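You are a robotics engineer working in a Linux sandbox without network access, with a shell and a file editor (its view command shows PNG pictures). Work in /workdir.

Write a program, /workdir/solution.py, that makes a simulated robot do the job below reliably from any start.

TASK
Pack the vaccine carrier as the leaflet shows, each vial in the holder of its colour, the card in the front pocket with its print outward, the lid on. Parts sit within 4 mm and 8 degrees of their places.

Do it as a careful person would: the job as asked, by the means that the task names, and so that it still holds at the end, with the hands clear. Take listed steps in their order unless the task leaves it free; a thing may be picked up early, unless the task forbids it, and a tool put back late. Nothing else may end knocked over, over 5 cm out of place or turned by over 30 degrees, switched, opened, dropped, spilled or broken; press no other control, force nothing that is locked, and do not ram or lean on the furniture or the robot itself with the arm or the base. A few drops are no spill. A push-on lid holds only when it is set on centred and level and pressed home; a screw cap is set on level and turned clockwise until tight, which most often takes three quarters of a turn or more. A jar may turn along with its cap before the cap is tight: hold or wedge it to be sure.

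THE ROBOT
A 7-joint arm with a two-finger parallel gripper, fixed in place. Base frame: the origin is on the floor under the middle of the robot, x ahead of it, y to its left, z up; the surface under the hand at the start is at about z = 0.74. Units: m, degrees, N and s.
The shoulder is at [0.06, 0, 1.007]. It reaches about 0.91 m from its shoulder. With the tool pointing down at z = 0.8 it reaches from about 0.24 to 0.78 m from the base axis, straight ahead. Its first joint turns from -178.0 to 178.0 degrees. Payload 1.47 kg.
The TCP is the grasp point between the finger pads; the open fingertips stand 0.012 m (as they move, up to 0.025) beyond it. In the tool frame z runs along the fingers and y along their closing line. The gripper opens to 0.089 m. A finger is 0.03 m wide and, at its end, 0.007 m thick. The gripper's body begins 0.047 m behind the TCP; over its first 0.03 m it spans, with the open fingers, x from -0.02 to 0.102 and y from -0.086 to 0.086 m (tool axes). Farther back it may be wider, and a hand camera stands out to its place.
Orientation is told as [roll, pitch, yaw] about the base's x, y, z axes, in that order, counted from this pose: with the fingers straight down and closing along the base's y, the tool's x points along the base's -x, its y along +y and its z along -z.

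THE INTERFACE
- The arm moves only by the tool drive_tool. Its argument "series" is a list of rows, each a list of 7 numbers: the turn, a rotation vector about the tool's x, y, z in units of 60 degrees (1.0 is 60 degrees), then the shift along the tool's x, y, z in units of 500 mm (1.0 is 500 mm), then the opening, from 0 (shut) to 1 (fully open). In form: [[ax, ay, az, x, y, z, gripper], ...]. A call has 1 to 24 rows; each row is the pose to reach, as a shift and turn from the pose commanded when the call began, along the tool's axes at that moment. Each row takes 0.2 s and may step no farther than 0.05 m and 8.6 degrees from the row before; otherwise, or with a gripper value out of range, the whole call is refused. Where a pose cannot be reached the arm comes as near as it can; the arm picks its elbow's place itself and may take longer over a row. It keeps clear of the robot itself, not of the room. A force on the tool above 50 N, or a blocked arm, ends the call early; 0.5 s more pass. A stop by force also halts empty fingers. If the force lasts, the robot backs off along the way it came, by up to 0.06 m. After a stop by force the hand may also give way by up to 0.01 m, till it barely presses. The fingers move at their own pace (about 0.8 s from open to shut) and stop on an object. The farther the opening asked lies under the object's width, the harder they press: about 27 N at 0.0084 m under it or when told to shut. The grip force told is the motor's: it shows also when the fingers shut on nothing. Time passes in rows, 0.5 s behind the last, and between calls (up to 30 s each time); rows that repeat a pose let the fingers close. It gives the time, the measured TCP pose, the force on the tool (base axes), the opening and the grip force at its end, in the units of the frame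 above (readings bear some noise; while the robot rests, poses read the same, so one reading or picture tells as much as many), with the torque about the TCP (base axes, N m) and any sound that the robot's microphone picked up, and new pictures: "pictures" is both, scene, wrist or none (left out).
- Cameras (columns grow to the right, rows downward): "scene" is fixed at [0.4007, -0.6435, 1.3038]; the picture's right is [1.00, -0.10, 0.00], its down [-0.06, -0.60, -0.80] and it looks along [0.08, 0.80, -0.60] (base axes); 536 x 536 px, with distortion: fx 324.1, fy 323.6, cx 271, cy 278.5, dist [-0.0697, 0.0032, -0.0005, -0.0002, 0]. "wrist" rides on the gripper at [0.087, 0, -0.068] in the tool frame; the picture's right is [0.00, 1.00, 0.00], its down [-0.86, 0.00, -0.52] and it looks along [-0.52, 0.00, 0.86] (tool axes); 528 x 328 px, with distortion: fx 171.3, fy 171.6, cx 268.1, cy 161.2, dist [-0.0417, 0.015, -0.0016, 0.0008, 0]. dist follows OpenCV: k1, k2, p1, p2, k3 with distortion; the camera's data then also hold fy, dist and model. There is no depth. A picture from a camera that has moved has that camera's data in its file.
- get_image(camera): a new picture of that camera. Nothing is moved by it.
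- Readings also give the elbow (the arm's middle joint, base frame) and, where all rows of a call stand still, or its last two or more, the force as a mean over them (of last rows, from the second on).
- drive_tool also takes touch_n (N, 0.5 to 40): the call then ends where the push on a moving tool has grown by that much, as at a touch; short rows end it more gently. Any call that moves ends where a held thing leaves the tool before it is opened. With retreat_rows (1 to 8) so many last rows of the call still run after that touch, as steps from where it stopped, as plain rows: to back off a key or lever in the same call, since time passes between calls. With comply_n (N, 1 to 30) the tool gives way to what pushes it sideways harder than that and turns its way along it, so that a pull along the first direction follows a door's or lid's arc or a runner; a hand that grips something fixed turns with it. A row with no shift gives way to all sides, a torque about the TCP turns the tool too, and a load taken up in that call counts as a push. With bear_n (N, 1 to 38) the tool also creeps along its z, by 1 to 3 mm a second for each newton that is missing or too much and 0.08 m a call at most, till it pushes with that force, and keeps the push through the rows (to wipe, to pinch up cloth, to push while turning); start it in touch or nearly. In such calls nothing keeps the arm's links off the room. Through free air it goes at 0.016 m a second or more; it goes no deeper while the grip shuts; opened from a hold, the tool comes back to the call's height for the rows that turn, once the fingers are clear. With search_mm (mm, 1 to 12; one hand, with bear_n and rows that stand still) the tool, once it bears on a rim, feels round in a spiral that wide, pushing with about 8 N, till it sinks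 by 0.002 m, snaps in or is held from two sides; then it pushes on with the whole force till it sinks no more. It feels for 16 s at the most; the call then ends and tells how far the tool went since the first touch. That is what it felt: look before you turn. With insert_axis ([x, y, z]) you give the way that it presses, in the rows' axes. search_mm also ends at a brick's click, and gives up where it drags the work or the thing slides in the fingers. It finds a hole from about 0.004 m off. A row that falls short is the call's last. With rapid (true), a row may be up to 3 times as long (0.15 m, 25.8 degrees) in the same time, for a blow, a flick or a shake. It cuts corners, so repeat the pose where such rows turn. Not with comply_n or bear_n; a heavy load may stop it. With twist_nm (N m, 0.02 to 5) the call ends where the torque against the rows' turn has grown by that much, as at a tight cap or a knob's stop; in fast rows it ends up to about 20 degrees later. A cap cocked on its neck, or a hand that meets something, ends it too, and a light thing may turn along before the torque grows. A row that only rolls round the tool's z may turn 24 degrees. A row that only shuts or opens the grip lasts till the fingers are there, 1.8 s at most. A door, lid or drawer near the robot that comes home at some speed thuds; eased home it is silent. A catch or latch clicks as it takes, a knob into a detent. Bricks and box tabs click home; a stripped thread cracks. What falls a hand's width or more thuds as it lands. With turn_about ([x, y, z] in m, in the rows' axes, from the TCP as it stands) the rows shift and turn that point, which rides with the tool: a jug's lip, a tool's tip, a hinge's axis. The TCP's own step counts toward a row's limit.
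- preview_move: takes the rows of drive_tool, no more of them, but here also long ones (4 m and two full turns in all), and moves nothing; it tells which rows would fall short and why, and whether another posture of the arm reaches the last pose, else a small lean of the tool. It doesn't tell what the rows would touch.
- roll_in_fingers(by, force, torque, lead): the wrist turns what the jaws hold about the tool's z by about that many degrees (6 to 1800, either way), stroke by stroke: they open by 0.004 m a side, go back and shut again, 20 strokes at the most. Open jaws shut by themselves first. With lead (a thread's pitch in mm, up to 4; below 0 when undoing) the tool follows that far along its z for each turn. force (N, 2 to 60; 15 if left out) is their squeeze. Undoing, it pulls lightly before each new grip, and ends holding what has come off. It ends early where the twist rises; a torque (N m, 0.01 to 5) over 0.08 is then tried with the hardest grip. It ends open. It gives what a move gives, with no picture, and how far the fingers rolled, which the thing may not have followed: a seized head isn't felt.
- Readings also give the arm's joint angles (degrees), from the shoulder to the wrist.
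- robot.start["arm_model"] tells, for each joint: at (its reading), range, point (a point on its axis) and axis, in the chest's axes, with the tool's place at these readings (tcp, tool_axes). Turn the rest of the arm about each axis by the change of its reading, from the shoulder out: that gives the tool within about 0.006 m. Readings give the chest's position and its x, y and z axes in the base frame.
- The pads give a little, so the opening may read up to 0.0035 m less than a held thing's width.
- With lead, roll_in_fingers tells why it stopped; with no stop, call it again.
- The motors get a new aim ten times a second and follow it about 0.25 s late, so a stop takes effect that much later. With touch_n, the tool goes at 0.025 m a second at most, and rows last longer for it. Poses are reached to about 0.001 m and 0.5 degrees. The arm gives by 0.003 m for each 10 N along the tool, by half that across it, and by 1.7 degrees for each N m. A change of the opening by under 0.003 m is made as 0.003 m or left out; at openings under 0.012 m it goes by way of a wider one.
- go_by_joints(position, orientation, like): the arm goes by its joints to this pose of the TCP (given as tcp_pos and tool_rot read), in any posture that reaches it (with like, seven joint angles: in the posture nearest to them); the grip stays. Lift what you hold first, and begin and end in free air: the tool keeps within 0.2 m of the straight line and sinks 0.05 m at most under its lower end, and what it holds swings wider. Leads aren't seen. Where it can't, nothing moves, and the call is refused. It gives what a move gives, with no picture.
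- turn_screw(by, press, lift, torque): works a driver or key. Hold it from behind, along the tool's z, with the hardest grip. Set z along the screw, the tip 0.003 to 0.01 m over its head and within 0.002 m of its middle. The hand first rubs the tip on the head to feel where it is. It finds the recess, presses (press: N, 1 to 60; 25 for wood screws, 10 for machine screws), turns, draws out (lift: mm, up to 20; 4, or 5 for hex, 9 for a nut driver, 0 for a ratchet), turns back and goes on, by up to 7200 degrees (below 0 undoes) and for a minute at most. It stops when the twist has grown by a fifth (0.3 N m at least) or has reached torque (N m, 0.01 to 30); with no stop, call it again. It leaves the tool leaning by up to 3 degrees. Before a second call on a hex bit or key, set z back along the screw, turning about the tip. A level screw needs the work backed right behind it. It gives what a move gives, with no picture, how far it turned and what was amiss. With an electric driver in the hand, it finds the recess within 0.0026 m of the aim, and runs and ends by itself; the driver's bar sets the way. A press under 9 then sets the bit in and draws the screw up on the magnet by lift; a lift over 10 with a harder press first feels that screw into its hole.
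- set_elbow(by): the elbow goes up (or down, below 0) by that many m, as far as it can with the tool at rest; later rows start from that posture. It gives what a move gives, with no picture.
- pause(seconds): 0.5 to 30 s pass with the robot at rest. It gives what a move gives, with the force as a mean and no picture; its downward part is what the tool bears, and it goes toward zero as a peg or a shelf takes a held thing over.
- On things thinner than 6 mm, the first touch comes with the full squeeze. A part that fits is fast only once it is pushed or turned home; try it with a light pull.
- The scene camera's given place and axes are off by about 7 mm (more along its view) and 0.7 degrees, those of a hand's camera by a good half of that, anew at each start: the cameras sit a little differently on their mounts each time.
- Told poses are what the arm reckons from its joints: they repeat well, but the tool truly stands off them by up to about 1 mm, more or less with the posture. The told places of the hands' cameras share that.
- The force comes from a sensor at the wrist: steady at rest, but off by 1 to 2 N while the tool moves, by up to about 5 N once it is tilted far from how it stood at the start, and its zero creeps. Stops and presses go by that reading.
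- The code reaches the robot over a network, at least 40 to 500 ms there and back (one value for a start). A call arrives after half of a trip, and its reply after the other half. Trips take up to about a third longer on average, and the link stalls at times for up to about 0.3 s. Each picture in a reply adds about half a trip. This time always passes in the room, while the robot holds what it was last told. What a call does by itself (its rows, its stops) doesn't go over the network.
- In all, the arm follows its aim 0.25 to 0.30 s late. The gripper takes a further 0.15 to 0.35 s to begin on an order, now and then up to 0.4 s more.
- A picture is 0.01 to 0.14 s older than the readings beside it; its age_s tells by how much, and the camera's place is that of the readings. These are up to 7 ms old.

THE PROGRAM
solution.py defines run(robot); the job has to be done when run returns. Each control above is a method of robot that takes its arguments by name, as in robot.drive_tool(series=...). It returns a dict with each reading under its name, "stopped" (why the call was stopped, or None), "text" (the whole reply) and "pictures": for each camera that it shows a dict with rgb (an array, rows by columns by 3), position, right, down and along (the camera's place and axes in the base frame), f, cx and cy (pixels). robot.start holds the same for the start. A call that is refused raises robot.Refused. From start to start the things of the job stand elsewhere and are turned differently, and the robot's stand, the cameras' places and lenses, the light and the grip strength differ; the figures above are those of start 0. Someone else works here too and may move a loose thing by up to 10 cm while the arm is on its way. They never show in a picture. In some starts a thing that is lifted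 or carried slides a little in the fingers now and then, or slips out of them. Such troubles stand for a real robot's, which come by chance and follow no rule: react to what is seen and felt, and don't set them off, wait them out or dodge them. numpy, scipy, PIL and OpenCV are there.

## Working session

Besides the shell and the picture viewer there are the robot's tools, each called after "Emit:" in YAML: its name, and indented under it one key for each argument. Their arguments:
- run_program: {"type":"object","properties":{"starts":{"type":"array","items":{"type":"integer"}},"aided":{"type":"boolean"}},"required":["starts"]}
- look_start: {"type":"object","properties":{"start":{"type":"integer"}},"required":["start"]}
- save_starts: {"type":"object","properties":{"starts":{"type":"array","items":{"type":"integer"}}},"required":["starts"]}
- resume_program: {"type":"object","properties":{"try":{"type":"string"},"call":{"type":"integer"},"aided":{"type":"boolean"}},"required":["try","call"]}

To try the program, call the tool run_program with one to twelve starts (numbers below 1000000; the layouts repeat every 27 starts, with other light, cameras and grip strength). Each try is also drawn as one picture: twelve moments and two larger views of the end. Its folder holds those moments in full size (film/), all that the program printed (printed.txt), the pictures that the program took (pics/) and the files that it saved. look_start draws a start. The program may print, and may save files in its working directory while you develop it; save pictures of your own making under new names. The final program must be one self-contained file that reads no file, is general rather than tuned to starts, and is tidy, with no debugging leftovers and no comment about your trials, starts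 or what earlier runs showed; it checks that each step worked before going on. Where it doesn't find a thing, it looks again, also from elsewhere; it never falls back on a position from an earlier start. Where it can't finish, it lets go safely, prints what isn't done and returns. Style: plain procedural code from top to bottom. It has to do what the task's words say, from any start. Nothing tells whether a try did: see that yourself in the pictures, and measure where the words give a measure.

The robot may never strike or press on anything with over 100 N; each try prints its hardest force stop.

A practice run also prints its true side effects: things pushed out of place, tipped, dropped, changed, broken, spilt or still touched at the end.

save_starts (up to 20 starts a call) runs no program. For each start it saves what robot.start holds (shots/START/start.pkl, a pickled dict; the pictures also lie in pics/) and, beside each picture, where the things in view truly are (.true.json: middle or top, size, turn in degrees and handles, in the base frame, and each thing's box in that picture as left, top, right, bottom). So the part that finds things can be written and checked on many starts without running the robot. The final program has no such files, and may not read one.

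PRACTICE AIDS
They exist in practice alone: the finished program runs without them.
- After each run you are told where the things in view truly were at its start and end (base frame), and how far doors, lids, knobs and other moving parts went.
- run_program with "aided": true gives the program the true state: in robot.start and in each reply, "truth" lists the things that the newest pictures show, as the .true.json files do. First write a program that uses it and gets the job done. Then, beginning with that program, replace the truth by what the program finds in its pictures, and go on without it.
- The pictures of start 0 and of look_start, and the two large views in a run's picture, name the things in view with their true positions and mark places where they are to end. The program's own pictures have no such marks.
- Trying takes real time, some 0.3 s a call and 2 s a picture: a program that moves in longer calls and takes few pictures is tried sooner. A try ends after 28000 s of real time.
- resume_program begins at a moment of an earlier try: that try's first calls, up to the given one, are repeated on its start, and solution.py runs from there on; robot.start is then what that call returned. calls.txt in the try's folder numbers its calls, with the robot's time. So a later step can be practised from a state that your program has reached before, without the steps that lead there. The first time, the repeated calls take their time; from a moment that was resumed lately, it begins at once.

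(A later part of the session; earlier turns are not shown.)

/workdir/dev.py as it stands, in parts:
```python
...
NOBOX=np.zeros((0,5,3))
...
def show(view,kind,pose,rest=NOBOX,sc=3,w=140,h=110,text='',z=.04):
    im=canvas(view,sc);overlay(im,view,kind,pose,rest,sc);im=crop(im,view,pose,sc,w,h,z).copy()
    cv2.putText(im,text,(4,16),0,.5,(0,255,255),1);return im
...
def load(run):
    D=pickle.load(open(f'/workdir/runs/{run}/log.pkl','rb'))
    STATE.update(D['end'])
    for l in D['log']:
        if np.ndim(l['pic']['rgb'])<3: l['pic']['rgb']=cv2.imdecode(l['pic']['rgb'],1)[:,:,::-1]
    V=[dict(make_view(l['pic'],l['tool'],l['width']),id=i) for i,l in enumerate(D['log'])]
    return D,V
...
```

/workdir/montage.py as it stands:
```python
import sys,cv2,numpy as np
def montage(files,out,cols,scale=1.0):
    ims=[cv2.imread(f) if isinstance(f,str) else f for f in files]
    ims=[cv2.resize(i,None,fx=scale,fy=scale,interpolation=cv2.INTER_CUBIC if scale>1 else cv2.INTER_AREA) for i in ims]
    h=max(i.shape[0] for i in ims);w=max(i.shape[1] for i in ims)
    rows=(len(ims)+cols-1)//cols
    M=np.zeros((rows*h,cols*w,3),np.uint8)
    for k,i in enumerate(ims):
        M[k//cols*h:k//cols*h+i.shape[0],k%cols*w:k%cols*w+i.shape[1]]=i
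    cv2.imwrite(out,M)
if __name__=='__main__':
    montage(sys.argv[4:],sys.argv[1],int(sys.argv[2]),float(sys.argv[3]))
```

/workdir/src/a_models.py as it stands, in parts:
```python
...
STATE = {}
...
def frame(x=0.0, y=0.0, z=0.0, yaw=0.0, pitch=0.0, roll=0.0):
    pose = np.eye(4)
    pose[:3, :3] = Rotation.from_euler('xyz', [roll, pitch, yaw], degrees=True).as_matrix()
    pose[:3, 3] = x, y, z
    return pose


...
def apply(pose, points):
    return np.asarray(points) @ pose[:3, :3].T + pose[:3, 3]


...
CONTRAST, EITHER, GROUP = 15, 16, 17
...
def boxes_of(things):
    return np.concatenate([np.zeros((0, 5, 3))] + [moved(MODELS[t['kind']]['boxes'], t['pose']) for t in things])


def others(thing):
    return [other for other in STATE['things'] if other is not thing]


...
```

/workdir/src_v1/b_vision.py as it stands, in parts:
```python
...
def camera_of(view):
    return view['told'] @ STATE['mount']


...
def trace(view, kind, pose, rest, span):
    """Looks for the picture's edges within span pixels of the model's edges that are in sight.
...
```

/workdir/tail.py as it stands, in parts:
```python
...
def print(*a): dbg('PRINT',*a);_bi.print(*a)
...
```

View /workdir/v/a.png

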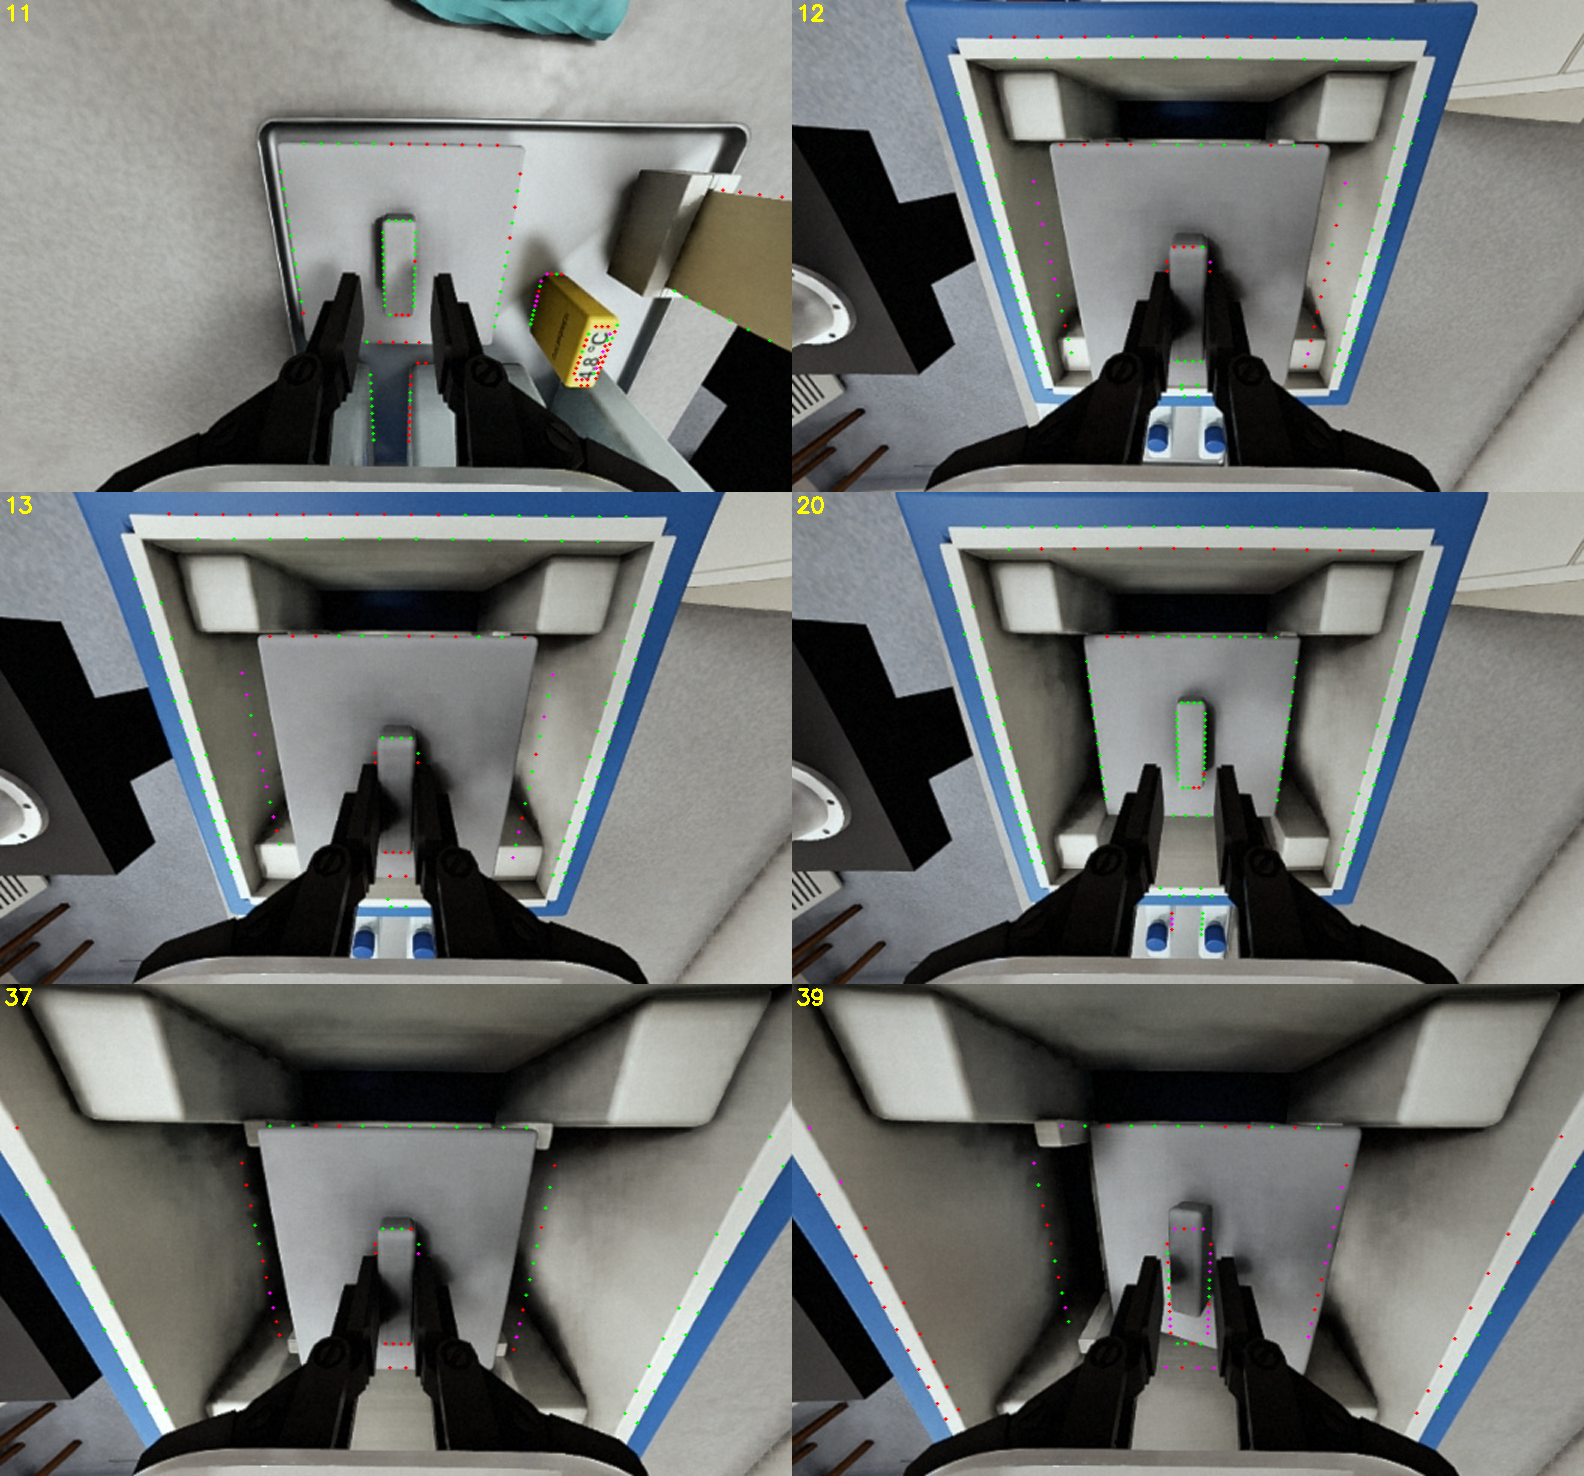

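```bash
cd /workdir && grep -n -i "card" runs/014_start4/dbg.txt runs/014_start3/dbg.txt runs/013_start*/dbg.txt| grep -v "^.*CARD" | cut -c1-230 | head -50; grep -n "pick" runs/014_start4/dbg.txt | grep LOOK | cut -c1-150
```

```text
runs/014_start4/dbg.txt:21:  search card [7, 6] (0.4150 -0.2646 0.7430 y-0.2 t0.0) e0.92 c0.38 n78
runs/014_start4/dbg.txt:47:PLAN card effort 2.0 [0.415, -0.265, 0.865, 89.761, 0.0, 0.0] [0.448, 0.144, 0.916, 91.845, 0.0, 0.0]
runs/014_start4/dbg.txt:49:  fit refit card [14] (0.4159 -0.2631 0.7433 y0.1 t0.0) e0.91 c0.88 n44 d [0.9, 1.5, 0.4] [0.0, 0.0, 0.3]
runs/014_start4/dbg.txt:51:  fit pick card [15] (0.4158 -0.2622 0.7443 y0.1 t0.0) e0.91 c1.00 n44 d [-0.2, 0.8, 1.0] [0.0, 0.0, 0.1]
runs/014_start4/dbg.txt:52:  fit refit card [14, 15] (0.4152 -0.2633 0.7454 y0.1 t0.0) e0.92 c1.00 n88 d [-0.7, -0.2, 2.1] [0.0, 0.0, 0.0]
runs/014_start4/dbg.txt:54:PICKED card 0.0016 23.5 [-0.3, -0.1, -0.4]
runs/014_start4/dbg.txt:56:  TRUTH card record card tool-frame diff [1.8, -0.7, 1.6] tilt 0 w 0.0016
runs/014_start4/dbg.txt:60:  TRUTH card record card tool-frame diff [1.0, -0.6, 1.9] tilt 0 w 0.0016
runs/014_start3/dbg.txt:21:  search card [7, 6] (0.5678 -0.3227 0.7415 y-0.1 t0.0) e0.85 c0.75 n78
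runs/014_start3/dbg.txt:46:PLAN card effort 1.9 [0.568, -0.323, 0.864, 89.884, 0.0, 0.0] [0.57, 0.091, 0.915, 90.594, 0.0, 0.0]
runs/014_start3/dbg.txt:48:  fit refit card [14] (0.5683 -0.3217 0.7422 y0.4 t0.0) e0.91 c0.75 n44 d [0.5, 1.0, 0.6] [0.0, 0.0, 0.5]
runs/014_start3/dbg.txt:50:  fit pick card [15] (0.5680 -0.3204 0.7435 y0.6 t0.0) e0.91 c1.00 n44 d [-0.3, 1.3, 1.3] [0.0, 0.0, 0.2]
runs/014_start3/dbg.txt:51:  fit refit card [14, 15] (0.5671 -0.3219 0.7452 y0.3 t0.0) e0.89 c0.88 n88 d [-1.1, -0.2, 3.0] [0.0, 0.0, -0.1]
runs/014_start3/dbg.txt:53:PICKED card 0.0018 23.5 [0.0, 0.2, 0.2]
runs/013_start3/dbg.txt:21:  search card [7, 6] (0.5678 -0.3228 0.7416 y-0.1 t0.0) e0.92 c0.75 n78
runs/013_start3/dbg.txt:98:PLAN card effort 1.9 [0.568, -0.323, 0.864, 89.947, 0.0, 0.0] [0.57, 0.092, 0.915, 90.489, 0.0, 0.0]
runs/013_start3/dbg.txt:100:  fit refit card [45] (0.5674 -0.3220 0.7427 y0.4 t0.0) e0.86 c0.88 n44 d [-0.4, 0.8, 1.0] [0.0, 0.0, 0.5]
runs/013_start3/dbg.txt:102:  fit refit card [46] (0.5674 -0.3220 0.7427 y0.4 t0.0) e0.00 cnan n0 d [-0.0, 0.0, 0.0] [0.0, 0.0, 0.0]
runs/013_start3/dbg.txt:108:    place=steps['card'];t=next_part('card',place);pick(t);line_up(t,place)
runs/013_start3/dbg.txt:117:RuntimeError: the card is not where it was
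runs/013_start4/dbg.txt:21:  search card [7, 6] (0.4148 -0.2645 0.7434 y-0.3 t0.0) e0.91 c0.50 n78
runs/013_start4/dbg.txt:98:PLAN card effort 2.0 [0.415, -0.264, 0.866, 89.691, 0.0, 0.0] [0.448, 0.144, 0.916, 91.746, 0.0, 0.0]
runs/013_start4/dbg.txt:100:  fit refit card [45] (0.4149 -0.2637 0.7437 y0.3 t0.0) e0.91 c0.88 n44 d [0.1, 0.8, 0.3] [0.0, 0.0, 0.6]
runs/013_start4/dbg.txt:102:  fit refit card [46] (0.4149 -0.2637 0.7437 y0.3 t0.0) e0.00 cnan n0 d [0.0, 0.0, 0.0] [0.0, 0.0, 0.0]
runs/013_start4/dbg.txt:108:    place=steps['card'];t=next_part('card',place);pick(t);line_up(t,place)
runs/013_start4/dbg.txt:117:RuntimeError: the card is not where it was
29:LOOK 10 pick/watch call 26 [0.569, -0.19, 0.913, 89.9, 10.4, 0.1] q [-16, 15, -1, 108, -12, 54, 80]
31:LOOK 11 experiment/pick call 31 [0.57, -0.239, 0.821, 89.8, 9.8, -0.2] q [-22, 26, -1, 109, -13, 42, 77]
48:LOOK 14 experiment/pick/watch call 51 [0.314, -0.235, 0.998, 89.8, -0.2, -0.1] q [-56, -26, 11, 136, 5, 70, 43]
50:LOOK 15 experiment/pick call 55 [0.366, -0.263, 0.901, 90.3, 0.0, 0.3] q [-55, -8, 14, 137, 2, 51, 47]
99:LOOK 18 pick/watch call 122 [0.56, 0.424, 0.941, 183.5, 9.9, 0.2] q [13, 39, 43, 78, -36, 68, 57]
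101:LOOK 19 experiment/pick call 126 [0.61, 0.428, 0.845, 183.5, 9.9, -0.3] q [16, 53, 38, 70, -41, 62, 55]
124:LOOK 22 pick/watch call 153 [0.577, 0.095, 1.081, 272.2, 10.1, -0.1] q [14, 9, -8, 88, 12, 83, -88]
126:LOOK 23 experiment/pick call 157 [0.574, 0.144, 0.983, 271.8, 9.6, -0.2] q [17, 10, -5, 102, 11, 66, -85]
149:LOOK 26 pick/watch call 184 [0.578, 0.094, 1.08, 271.8, 10.2, -0.3] q [16, 9, -12, 88, 12, 83, -89]
151:LOOK 27 experiment/pick call 188 [0.574, 0.144, 0.984, 271.4, 10.2, 0.1] q [19, 10, -8, 103, 13, 66, -85]
174:LOOK 30 pick/watch call 215 [0.578, 0.094, 1.081, 271.5, 10.1, -0.4] q [13, 9, -8, 88, 12, 83, -88]
176:LOOK 31 experiment/pick call 219 [0.574, 0.143, 0.984, 271.5, 9.6, 0.1] q [16, 10, -5, 103, 11, 66, -85]
199:LOOK 34 pick/watch call 246 [0.577, 0.096, 1.081, 272.1, 9.9, -0.1] q [16, 9, -11, 88, 12, 83, -89]
201:LOOK 35 experiment/pick call 250 [0.574, 0.144, 0.983, 271.0, 9.8, -0.1] q [19, 10, -8, 102, 12, 66, -85]
224:LOOK 38 pick/watch call 277 [0.578, 0.095, 1.081, 272.0, 9.8, -0.1] q [14, 9, -8, 88, 11, 83, -88]
226:LOOK 39 experiment/pick call 281 [0.574, 0.144, 0.983, 271.5, 9.8, -0.3] q [17, 10, -5, 102, 12, 66, -85]
249:LOOK 42 pick/watch call 308 [0.577, 0.094, 1.081, 271.7, 10.1, -0.3] q [16, 9, -12, 88, 12, 83, -88]
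251:LOOK 43 experiment/pick call 312 [0.574, 0.144, 0.984, 271.7, 9.6, 0.1] q [20, 10, -8, 102, 12, 66, -85]
```

```bash
cd /workdir && cat > t8.py <<'E'
from dev import *
D,V=load('014_start4');ims=[]
for i in 14,15,16,17:
    STATE.update(D['log'][i]['state'])
    if i==15: STATE.update(D['log'][15]['state'])
    t=[t for t in STATE['things'] if t['kind']=='card'][0]
    ims.append(show(V[i],'card',t['pose'],boxes_of(others(t)),sc=4,w=180,h=170,text=str(i),z=.07))
montage(ims,'v/a.png',2)
print([ (t['name'],t['centre'],t['size'],t['yaw']) for l in D['log'] for t in (l['truth'] or []) if 'card' in t['name']][:3])
E
python3 t8.py; sed -n 55,97p runs/014_start4/dbg.txt | cut -c1-200
```

```text
[('record card', [0.415, -0.265, 0.799], [0.055, 0.002, 0.11], -90.0), ('record card', [0.415, -0.265, 0.799], [0.055, 0.002, 0.11], -90.0), ('record card', [0.415, -0.265, 0.799], [0.055, 0.002, 0.11], -90.0)]
LOOK 16 experiment/line_up call 62 [0.447, 0.144, 1.024, 91.6, 0.0, 0.0] q [-39, -21, 51, 120, 17, 74, 94]
  TRUTH card record card tool-frame diff [1.8, -0.7, 1.6] tilt 0 w 0.0016
  fit track_carrier carrier [16] (0.5750 0.1485 0.7401 y1.8 t0.0) e0.99 c1.00 n113 d [-0.1, 0.4, -0.0] [0.0, 0.0, -0.0]
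  drive 65 {'touch_n': 4} t 140.9 stop  err 0.0004 [0.4416, 0.1441, 0.9874] F [-0.2, 0.1, 0.0] w 0.0016 
LOOK 17 _run_code/experiment call 66 [0.442, 0.144, 0.987, 91.1, -0.5, 0.1] q [-38, -22, 52, 126, 19, 68, 94]
  TRUTH card record card tool-frame diff [1.0, -0.6, 1.9] tilt 0 w 0.0016
WALL x -0.1306 aim -0.1305 [0.0, 0.0, -0.1] [0.01, -0.01, 0.01]
WALL x -0.1291 aim -0.1298 [0.1, 0.3, -0.2] [-0.04, 0.01, 0.0]
WALL x -0.1299 aim -0.1290 [0.0, 0.1, 0.1] [-0.01, -0.02, 0.0]
WALL x -0.1284 aim -0.1283 [-0.2, 0.2, -0.4] [-0.02, -0.04, 0.01]
WALL x -0.1271 aim -0.1275 [0.1, -0.1, 0.1] [0.03, 0.01, 0.0]
WALL x -0.1270 aim -0.1268 [-0.4, -0.1, -0.3] [0.02, -0.07, 0.0]
WALL x -0.1254 aim -0.1260 [-0.4, -0.4, -0.3] [0.06, 0.0, 0.01]
WALL x -0.1260 aim -0.1253 [-0.1, -0.1, -0.5] [0.03, -0.02, 0.0]
WALL x -0.1241 aim -0.1245 [-1.1, -0.1, -0.5] [0.02, 0.01, 0.02]
WALL x -0.1243 aim -0.1237 [-0.9, -0.1, -0.3] [0.0, -0.03, 0.01]
WALL x -0.1232 aim -0.1230 [-1.7, -0.4, 0.0] [0.04, 0.01, 0.03]
  drive 79 {'touch_n': 2} t 162.0 stop stopped in row 14: the force on the tool changed by as much  err 0.0075 [0.4499, 0.1441, 0.9742] F [-0.4, -0.2, 0.1] w 0.0016 
PROBE aim -0.1255 x0 -0.1247 True (-0.1249 -0.0002 0.1116 y0.4 t0.1) [-0.4, -0.2, 0.1]
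  drive 82 {'touch_n': 2} t 168.3 stop stopped in row 14: the force on the tool changed by as much  err 0.0071 [0.4482, 0.1438, 0.9738] F [-0.1, -0.1, 0.0] w 0.0016 
PROBE aim -0.1265 x0 -0.1264 True (-0.1273 -0.0002 0.1112 y0.1 t0.2) [-0.1, -0.1, 0.0]
  drive 85 {'touch_n': 2} t 176.5 stop  err 0.0009 [0.4479, 0.1443, 0.9675] F [-0.2, 0.1, -0.2] w 0.0016 
PROBE aim -0.1270 x0 -0.1268 False (-0.1273 0.0003 0.1049 y0.1 t0.1) [-0.2, 0.1, -0.2]
  drive 88 {'touch_n': 2} t 185.1 stop  err 0.0007 [0.448, 0.1445, 0.9666] F [-0.4, -0.4, -0.2] w 0.0016 
PROBE aim -0.1275 x0 -0.1277 False (-0.1272 0.0005 0.1040 y0.1 t0.1) [-0.4, -0.4, -0.2]
  drive 91 {'touch_n': 2} t 193.8 stop  err 0.0002 [0.447, 0.1441, 0.9666] F [-0.6, -0.3, -0.3] w 0.0016 
PROBE aim -0.1280 x0 -0.1280 False (-0.1272 0.0004 0.1040 y0.1 t0.4) [-0.6, -0.3, -0.3]
  drive 94 {'touch_n': 2} t 200.9 stop stopped in row 15: the force on the tool changed by as much  err 0.0070 [0.4462, 0.1432, 0.9737] F [-0.2, 0.1, 0.1] w 0.0016 
PROBE aim -0.1285 x0 -0.1291 True (-0.1289 -0.0018 0.1111 y0.1 t0.5) [-0.2, 0.1, 0.1]
  drive 97 {'touch_n': 2} t 209.3 stop  err 0.0007 [0.4459, 0.1437, 0.966] F [-0.2, -0.2, 0.2] w 0.0016 
PROBE aim -0.1290 x0 -0.1283 False (-0.1285 -0.0000 0.1034 y0.1 t0.3) [-0.2, -0.2, 0.2]
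  drive 100 {'touch_n': 2} t 217.9 stop  err 0.0008 [0.4459, 0.1438, 0.9674] F [0.1, 0.1, -0.3] w 0.0016 
PROBE aim -0.1295 x0 -0.1289 False (-0.1293 -0.0001 0.1048 y0.1 t0.1) [0.1, 0.1, -0.3]
  drive 103 {'touch_n': 2} t 226.6 stop  err 0.0003 [0.4451, 0.1442, 0.9668] F [-0.3, 0.3, -0.4] w 0.0016 
PROBE aim -0.1300 x0 -0.1304 False (-0.1293 0.0005 0.1042 y0.1 t0.3) [-0.3, 0.3, -0.4]
  drive 106 {'touch_n': 2} t 234.4 stop stopped in row 18: the force on the tool changed by as much  err 0.0042 [0.4441, 0.1436, 0.9709] F [0.0, 0.2, 0.0] w 0.0016 
PROBE aim -0.1305 x0 -0.1297 True (-0.1309 -0.0003 0.1083 y0.1 t0.0) [0.0, 0.2, 0.0]
  drive 109 {'touch_n': 2} t 241.1 stop stopped in row 14: the force on the tool changed by as much  err 0.0074 [0.4437, 0.1443, 0.9741] F [-0.6, -0.2, 0.2] w 0.0016 
PROBE aim -0.1315 x0 -0.1317 True (-0.1317 0.0005 0.1115 y0.1 t0.2) [-0.6, -0.2, 0.2]
  drive 112 {'touch_n': 2} t 247.4 stop stopped in row 14: the force on the tool changed by as much  err 0.0072 [0.4426, 0.1433, 0.9739] F [-0.2, 0.2, 0.2] w 0.0016 
PROBE aim -0.1325 x0 -0.1312 True (-0.1327 -0.0005 0.1113 y0.1 t0.1) [-0.2, 0.2, 0.2]
  drive 116 {'touch_n': 4} t 260.5 stop  err 0.0006 [0.415, -0.2632, 0.9486] F [-0.2, -0.2, -0.1] w 0.0016 
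  drive 117 {'touch_n': 4} t 264.2 stop stopped in row 15: the force on the tool changed by as much  err 0.0202 [0.4153, -0.2633, 0.8981] F [-0.3, 0.1, 1.1] w 0.0016 
```

View /workdir/v/a.png

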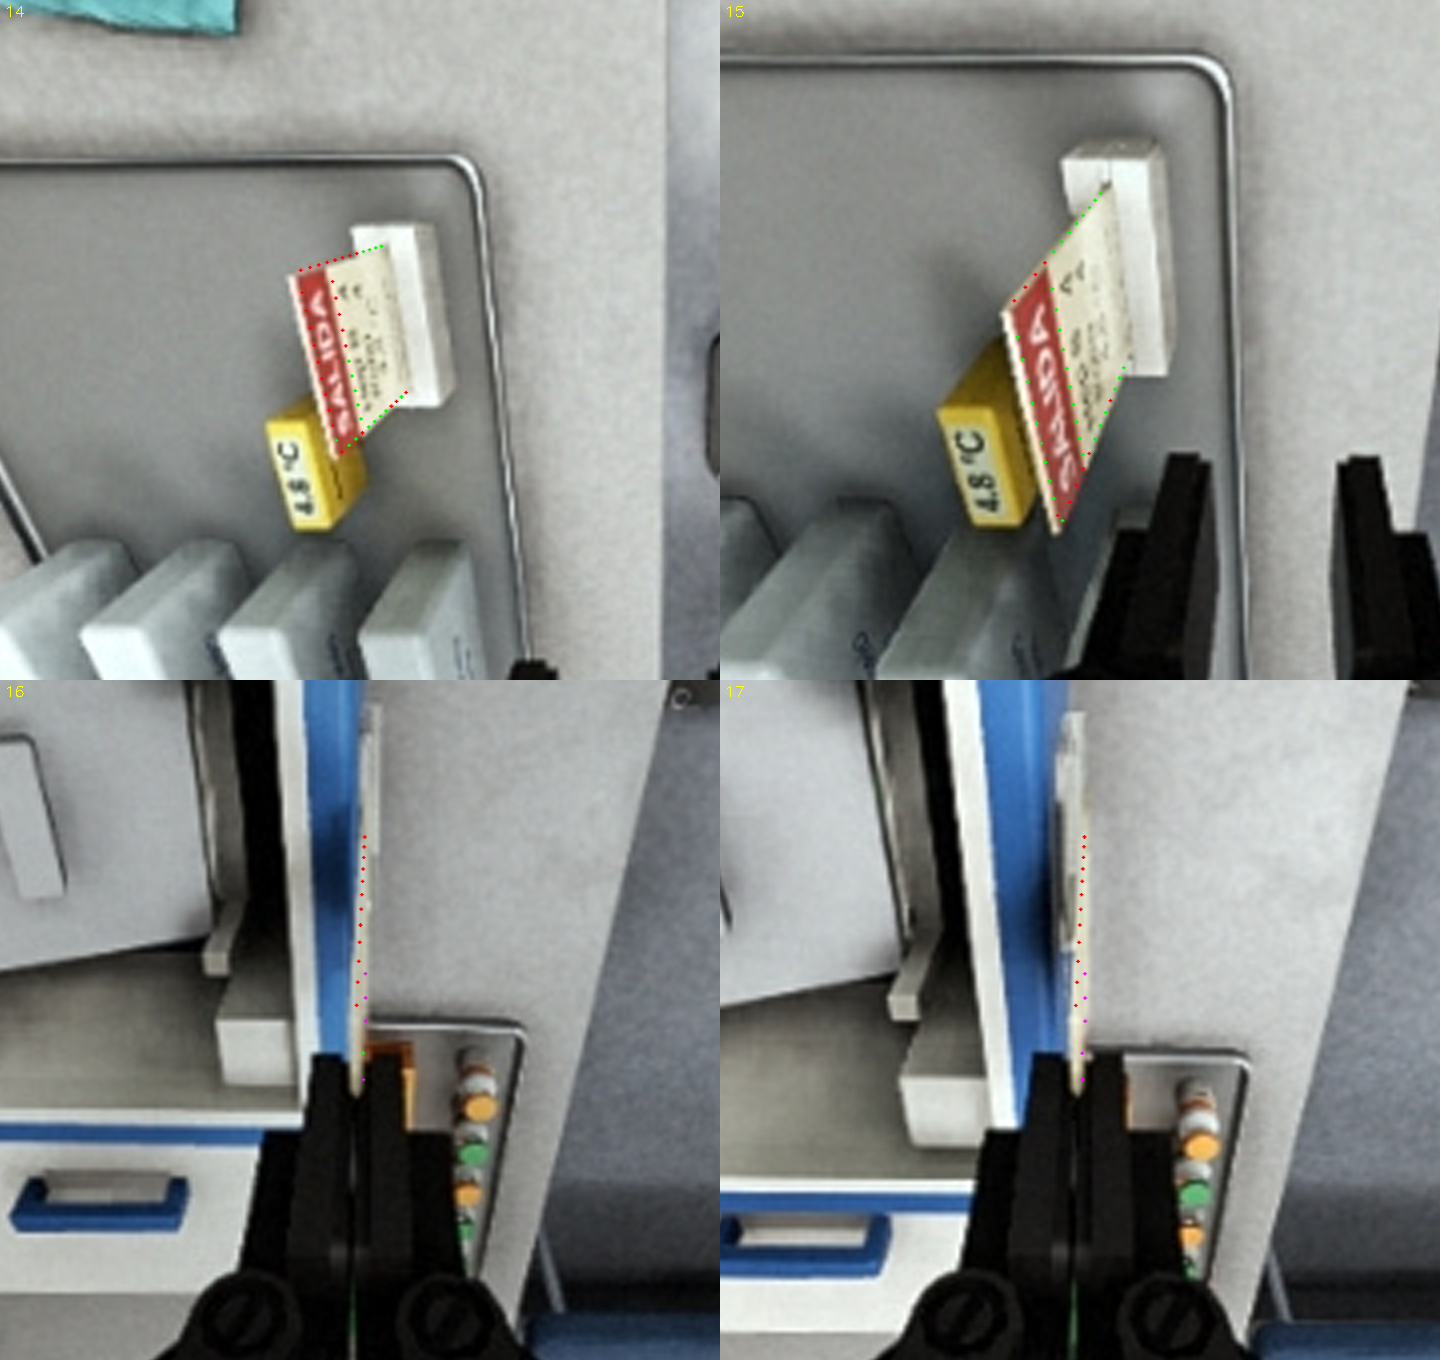

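```bash
cd /workdir && cat > t8.py <<'E'
from dev import *
for run in '014_start4','014_start3','013_start4':
    D,V=load(run)
    T=[t for l in D['log'] for t in (l['truth'] or []) if 'card' in t['name']]
    print(run,T and T[0]['centre'])
    c=[0.415,-0.265] if '4' in run[-1] else [0.568,-0.323]
    pose=frame(*c,0.744)
    for i in ([6,7,14,15] if run[2]=='4' else [45]):
        e,p,off,pull=trace(V[i],'card',pose,NOBOX,4)
        out=[]
        for name,m,ax in (('band lo',(e[:,GROUP]==0)&(e[:,2]<.1),2),('band hi',(e[:,GROUP]==0)&(e[:,2]>.1),2),('side-',(e[:,GROUP]==1)&(e[:,1]<0),1),('side+',(e[:,GROUP]==1)&(e[:,1]>0),1),('top',e[:,GROUP]==2,2)):
            if m.any(): out.append('%s px %.2f mm %.1f (x %.1f)'%(name,np.nanmedian(off[m]),1000*np.nanmedian(off[m]/pull[m,ax]),1000*np.nanmedian(off[m]/pull[m,0])))
        print(i,np.round(apply(inv(pose),camera_of(V[i])[:3,3]),3),' | '.join(out))
E
python3 t8.py
```

```text
014_start4 [0.415, -0.265, 0.799]
6 [-0.084  0.028  0.363] band lo px -0.27 mm -1.3 (x -0.4) | band hi px 0.14 mm -0.6 (x -0.2) | side- px 0.20 mm 0.3 (x 0.5) | side+ px -0.31 mm 0.5 (x -90.1)
7 [0.11  0.119 0.361] side- px 0.30 mm 0.9 (x -0.7) | side+ px -0.10 mm 0.3 (x -0.3) | top px 0.29 mm -1.1 (x 0.5)
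14 [-0.103 -0.053  0.319] band lo px 0.43 mm 1.4 (x 0.6) | band hi px -0.50 mm 1.3 (x 0.6) | side- px 1.27 mm 1.5 (x -6.3) | side+ px -0.76 mm 1.3 (x -1.7)
15 [-0.051 -0.082  0.222] band lo px 0.88 mm 2.2 (x 0.8) | band hi px -1.08 mm 2.0 (x 0.9) | side- px 0.82 mm 1.0 (x -1.0) | side+ px -0.58 mm 1.6 (x -0.7)
014_start3 []
6 [-0.111  0.031  0.361] band lo px -0.80 mm -3.0 (x -1.2) | band hi px 0.80 mm -2.5 (x -1.1) | side- px -0.15 mm -0.2 (x -0.4) | side+ px -0.21 mm 0.3 (x 11.9)
7 [0.08  0.125 0.36 ] side- px 0.16 mm 0.5 (x -0.3) | side+ px -0.30 mm 0.8 (x -0.6) | top px 0.43 mm -2.1 (x 0.7)
14 [-0.101 -0.051  0.319] band lo px -0.39 mm -1.3 (x -0.5) | band hi px 0.39 mm -1.0 (x -0.5) | side- px 0.88 mm 1.0 (x -4.4) | side+ px -0.83 mm 1.5 (x -1.9)
15 [-0.05 -0.08  0.22] band lo px -0.29 mm -0.7 (x -0.3) | band hi px 0.32 mm -0.6 (x -0.3) | side- px 1.22 mm 1.6 (x -1.6) | side+ px -1.23 mm 3.4 (x -1.6)
013_start4 [0.415, -0.265, 0.799]
45 [-0.103 -0.053  0.32 ] band lo px -0.12 mm -0.4 (x -0.2) | band hi px 0.16 mm -0.4 (x -0.2) | side- px 0.97 mm 1.2 (x -5.0) | side+ px -0.89 mm 1.5 (x -2.0)
```

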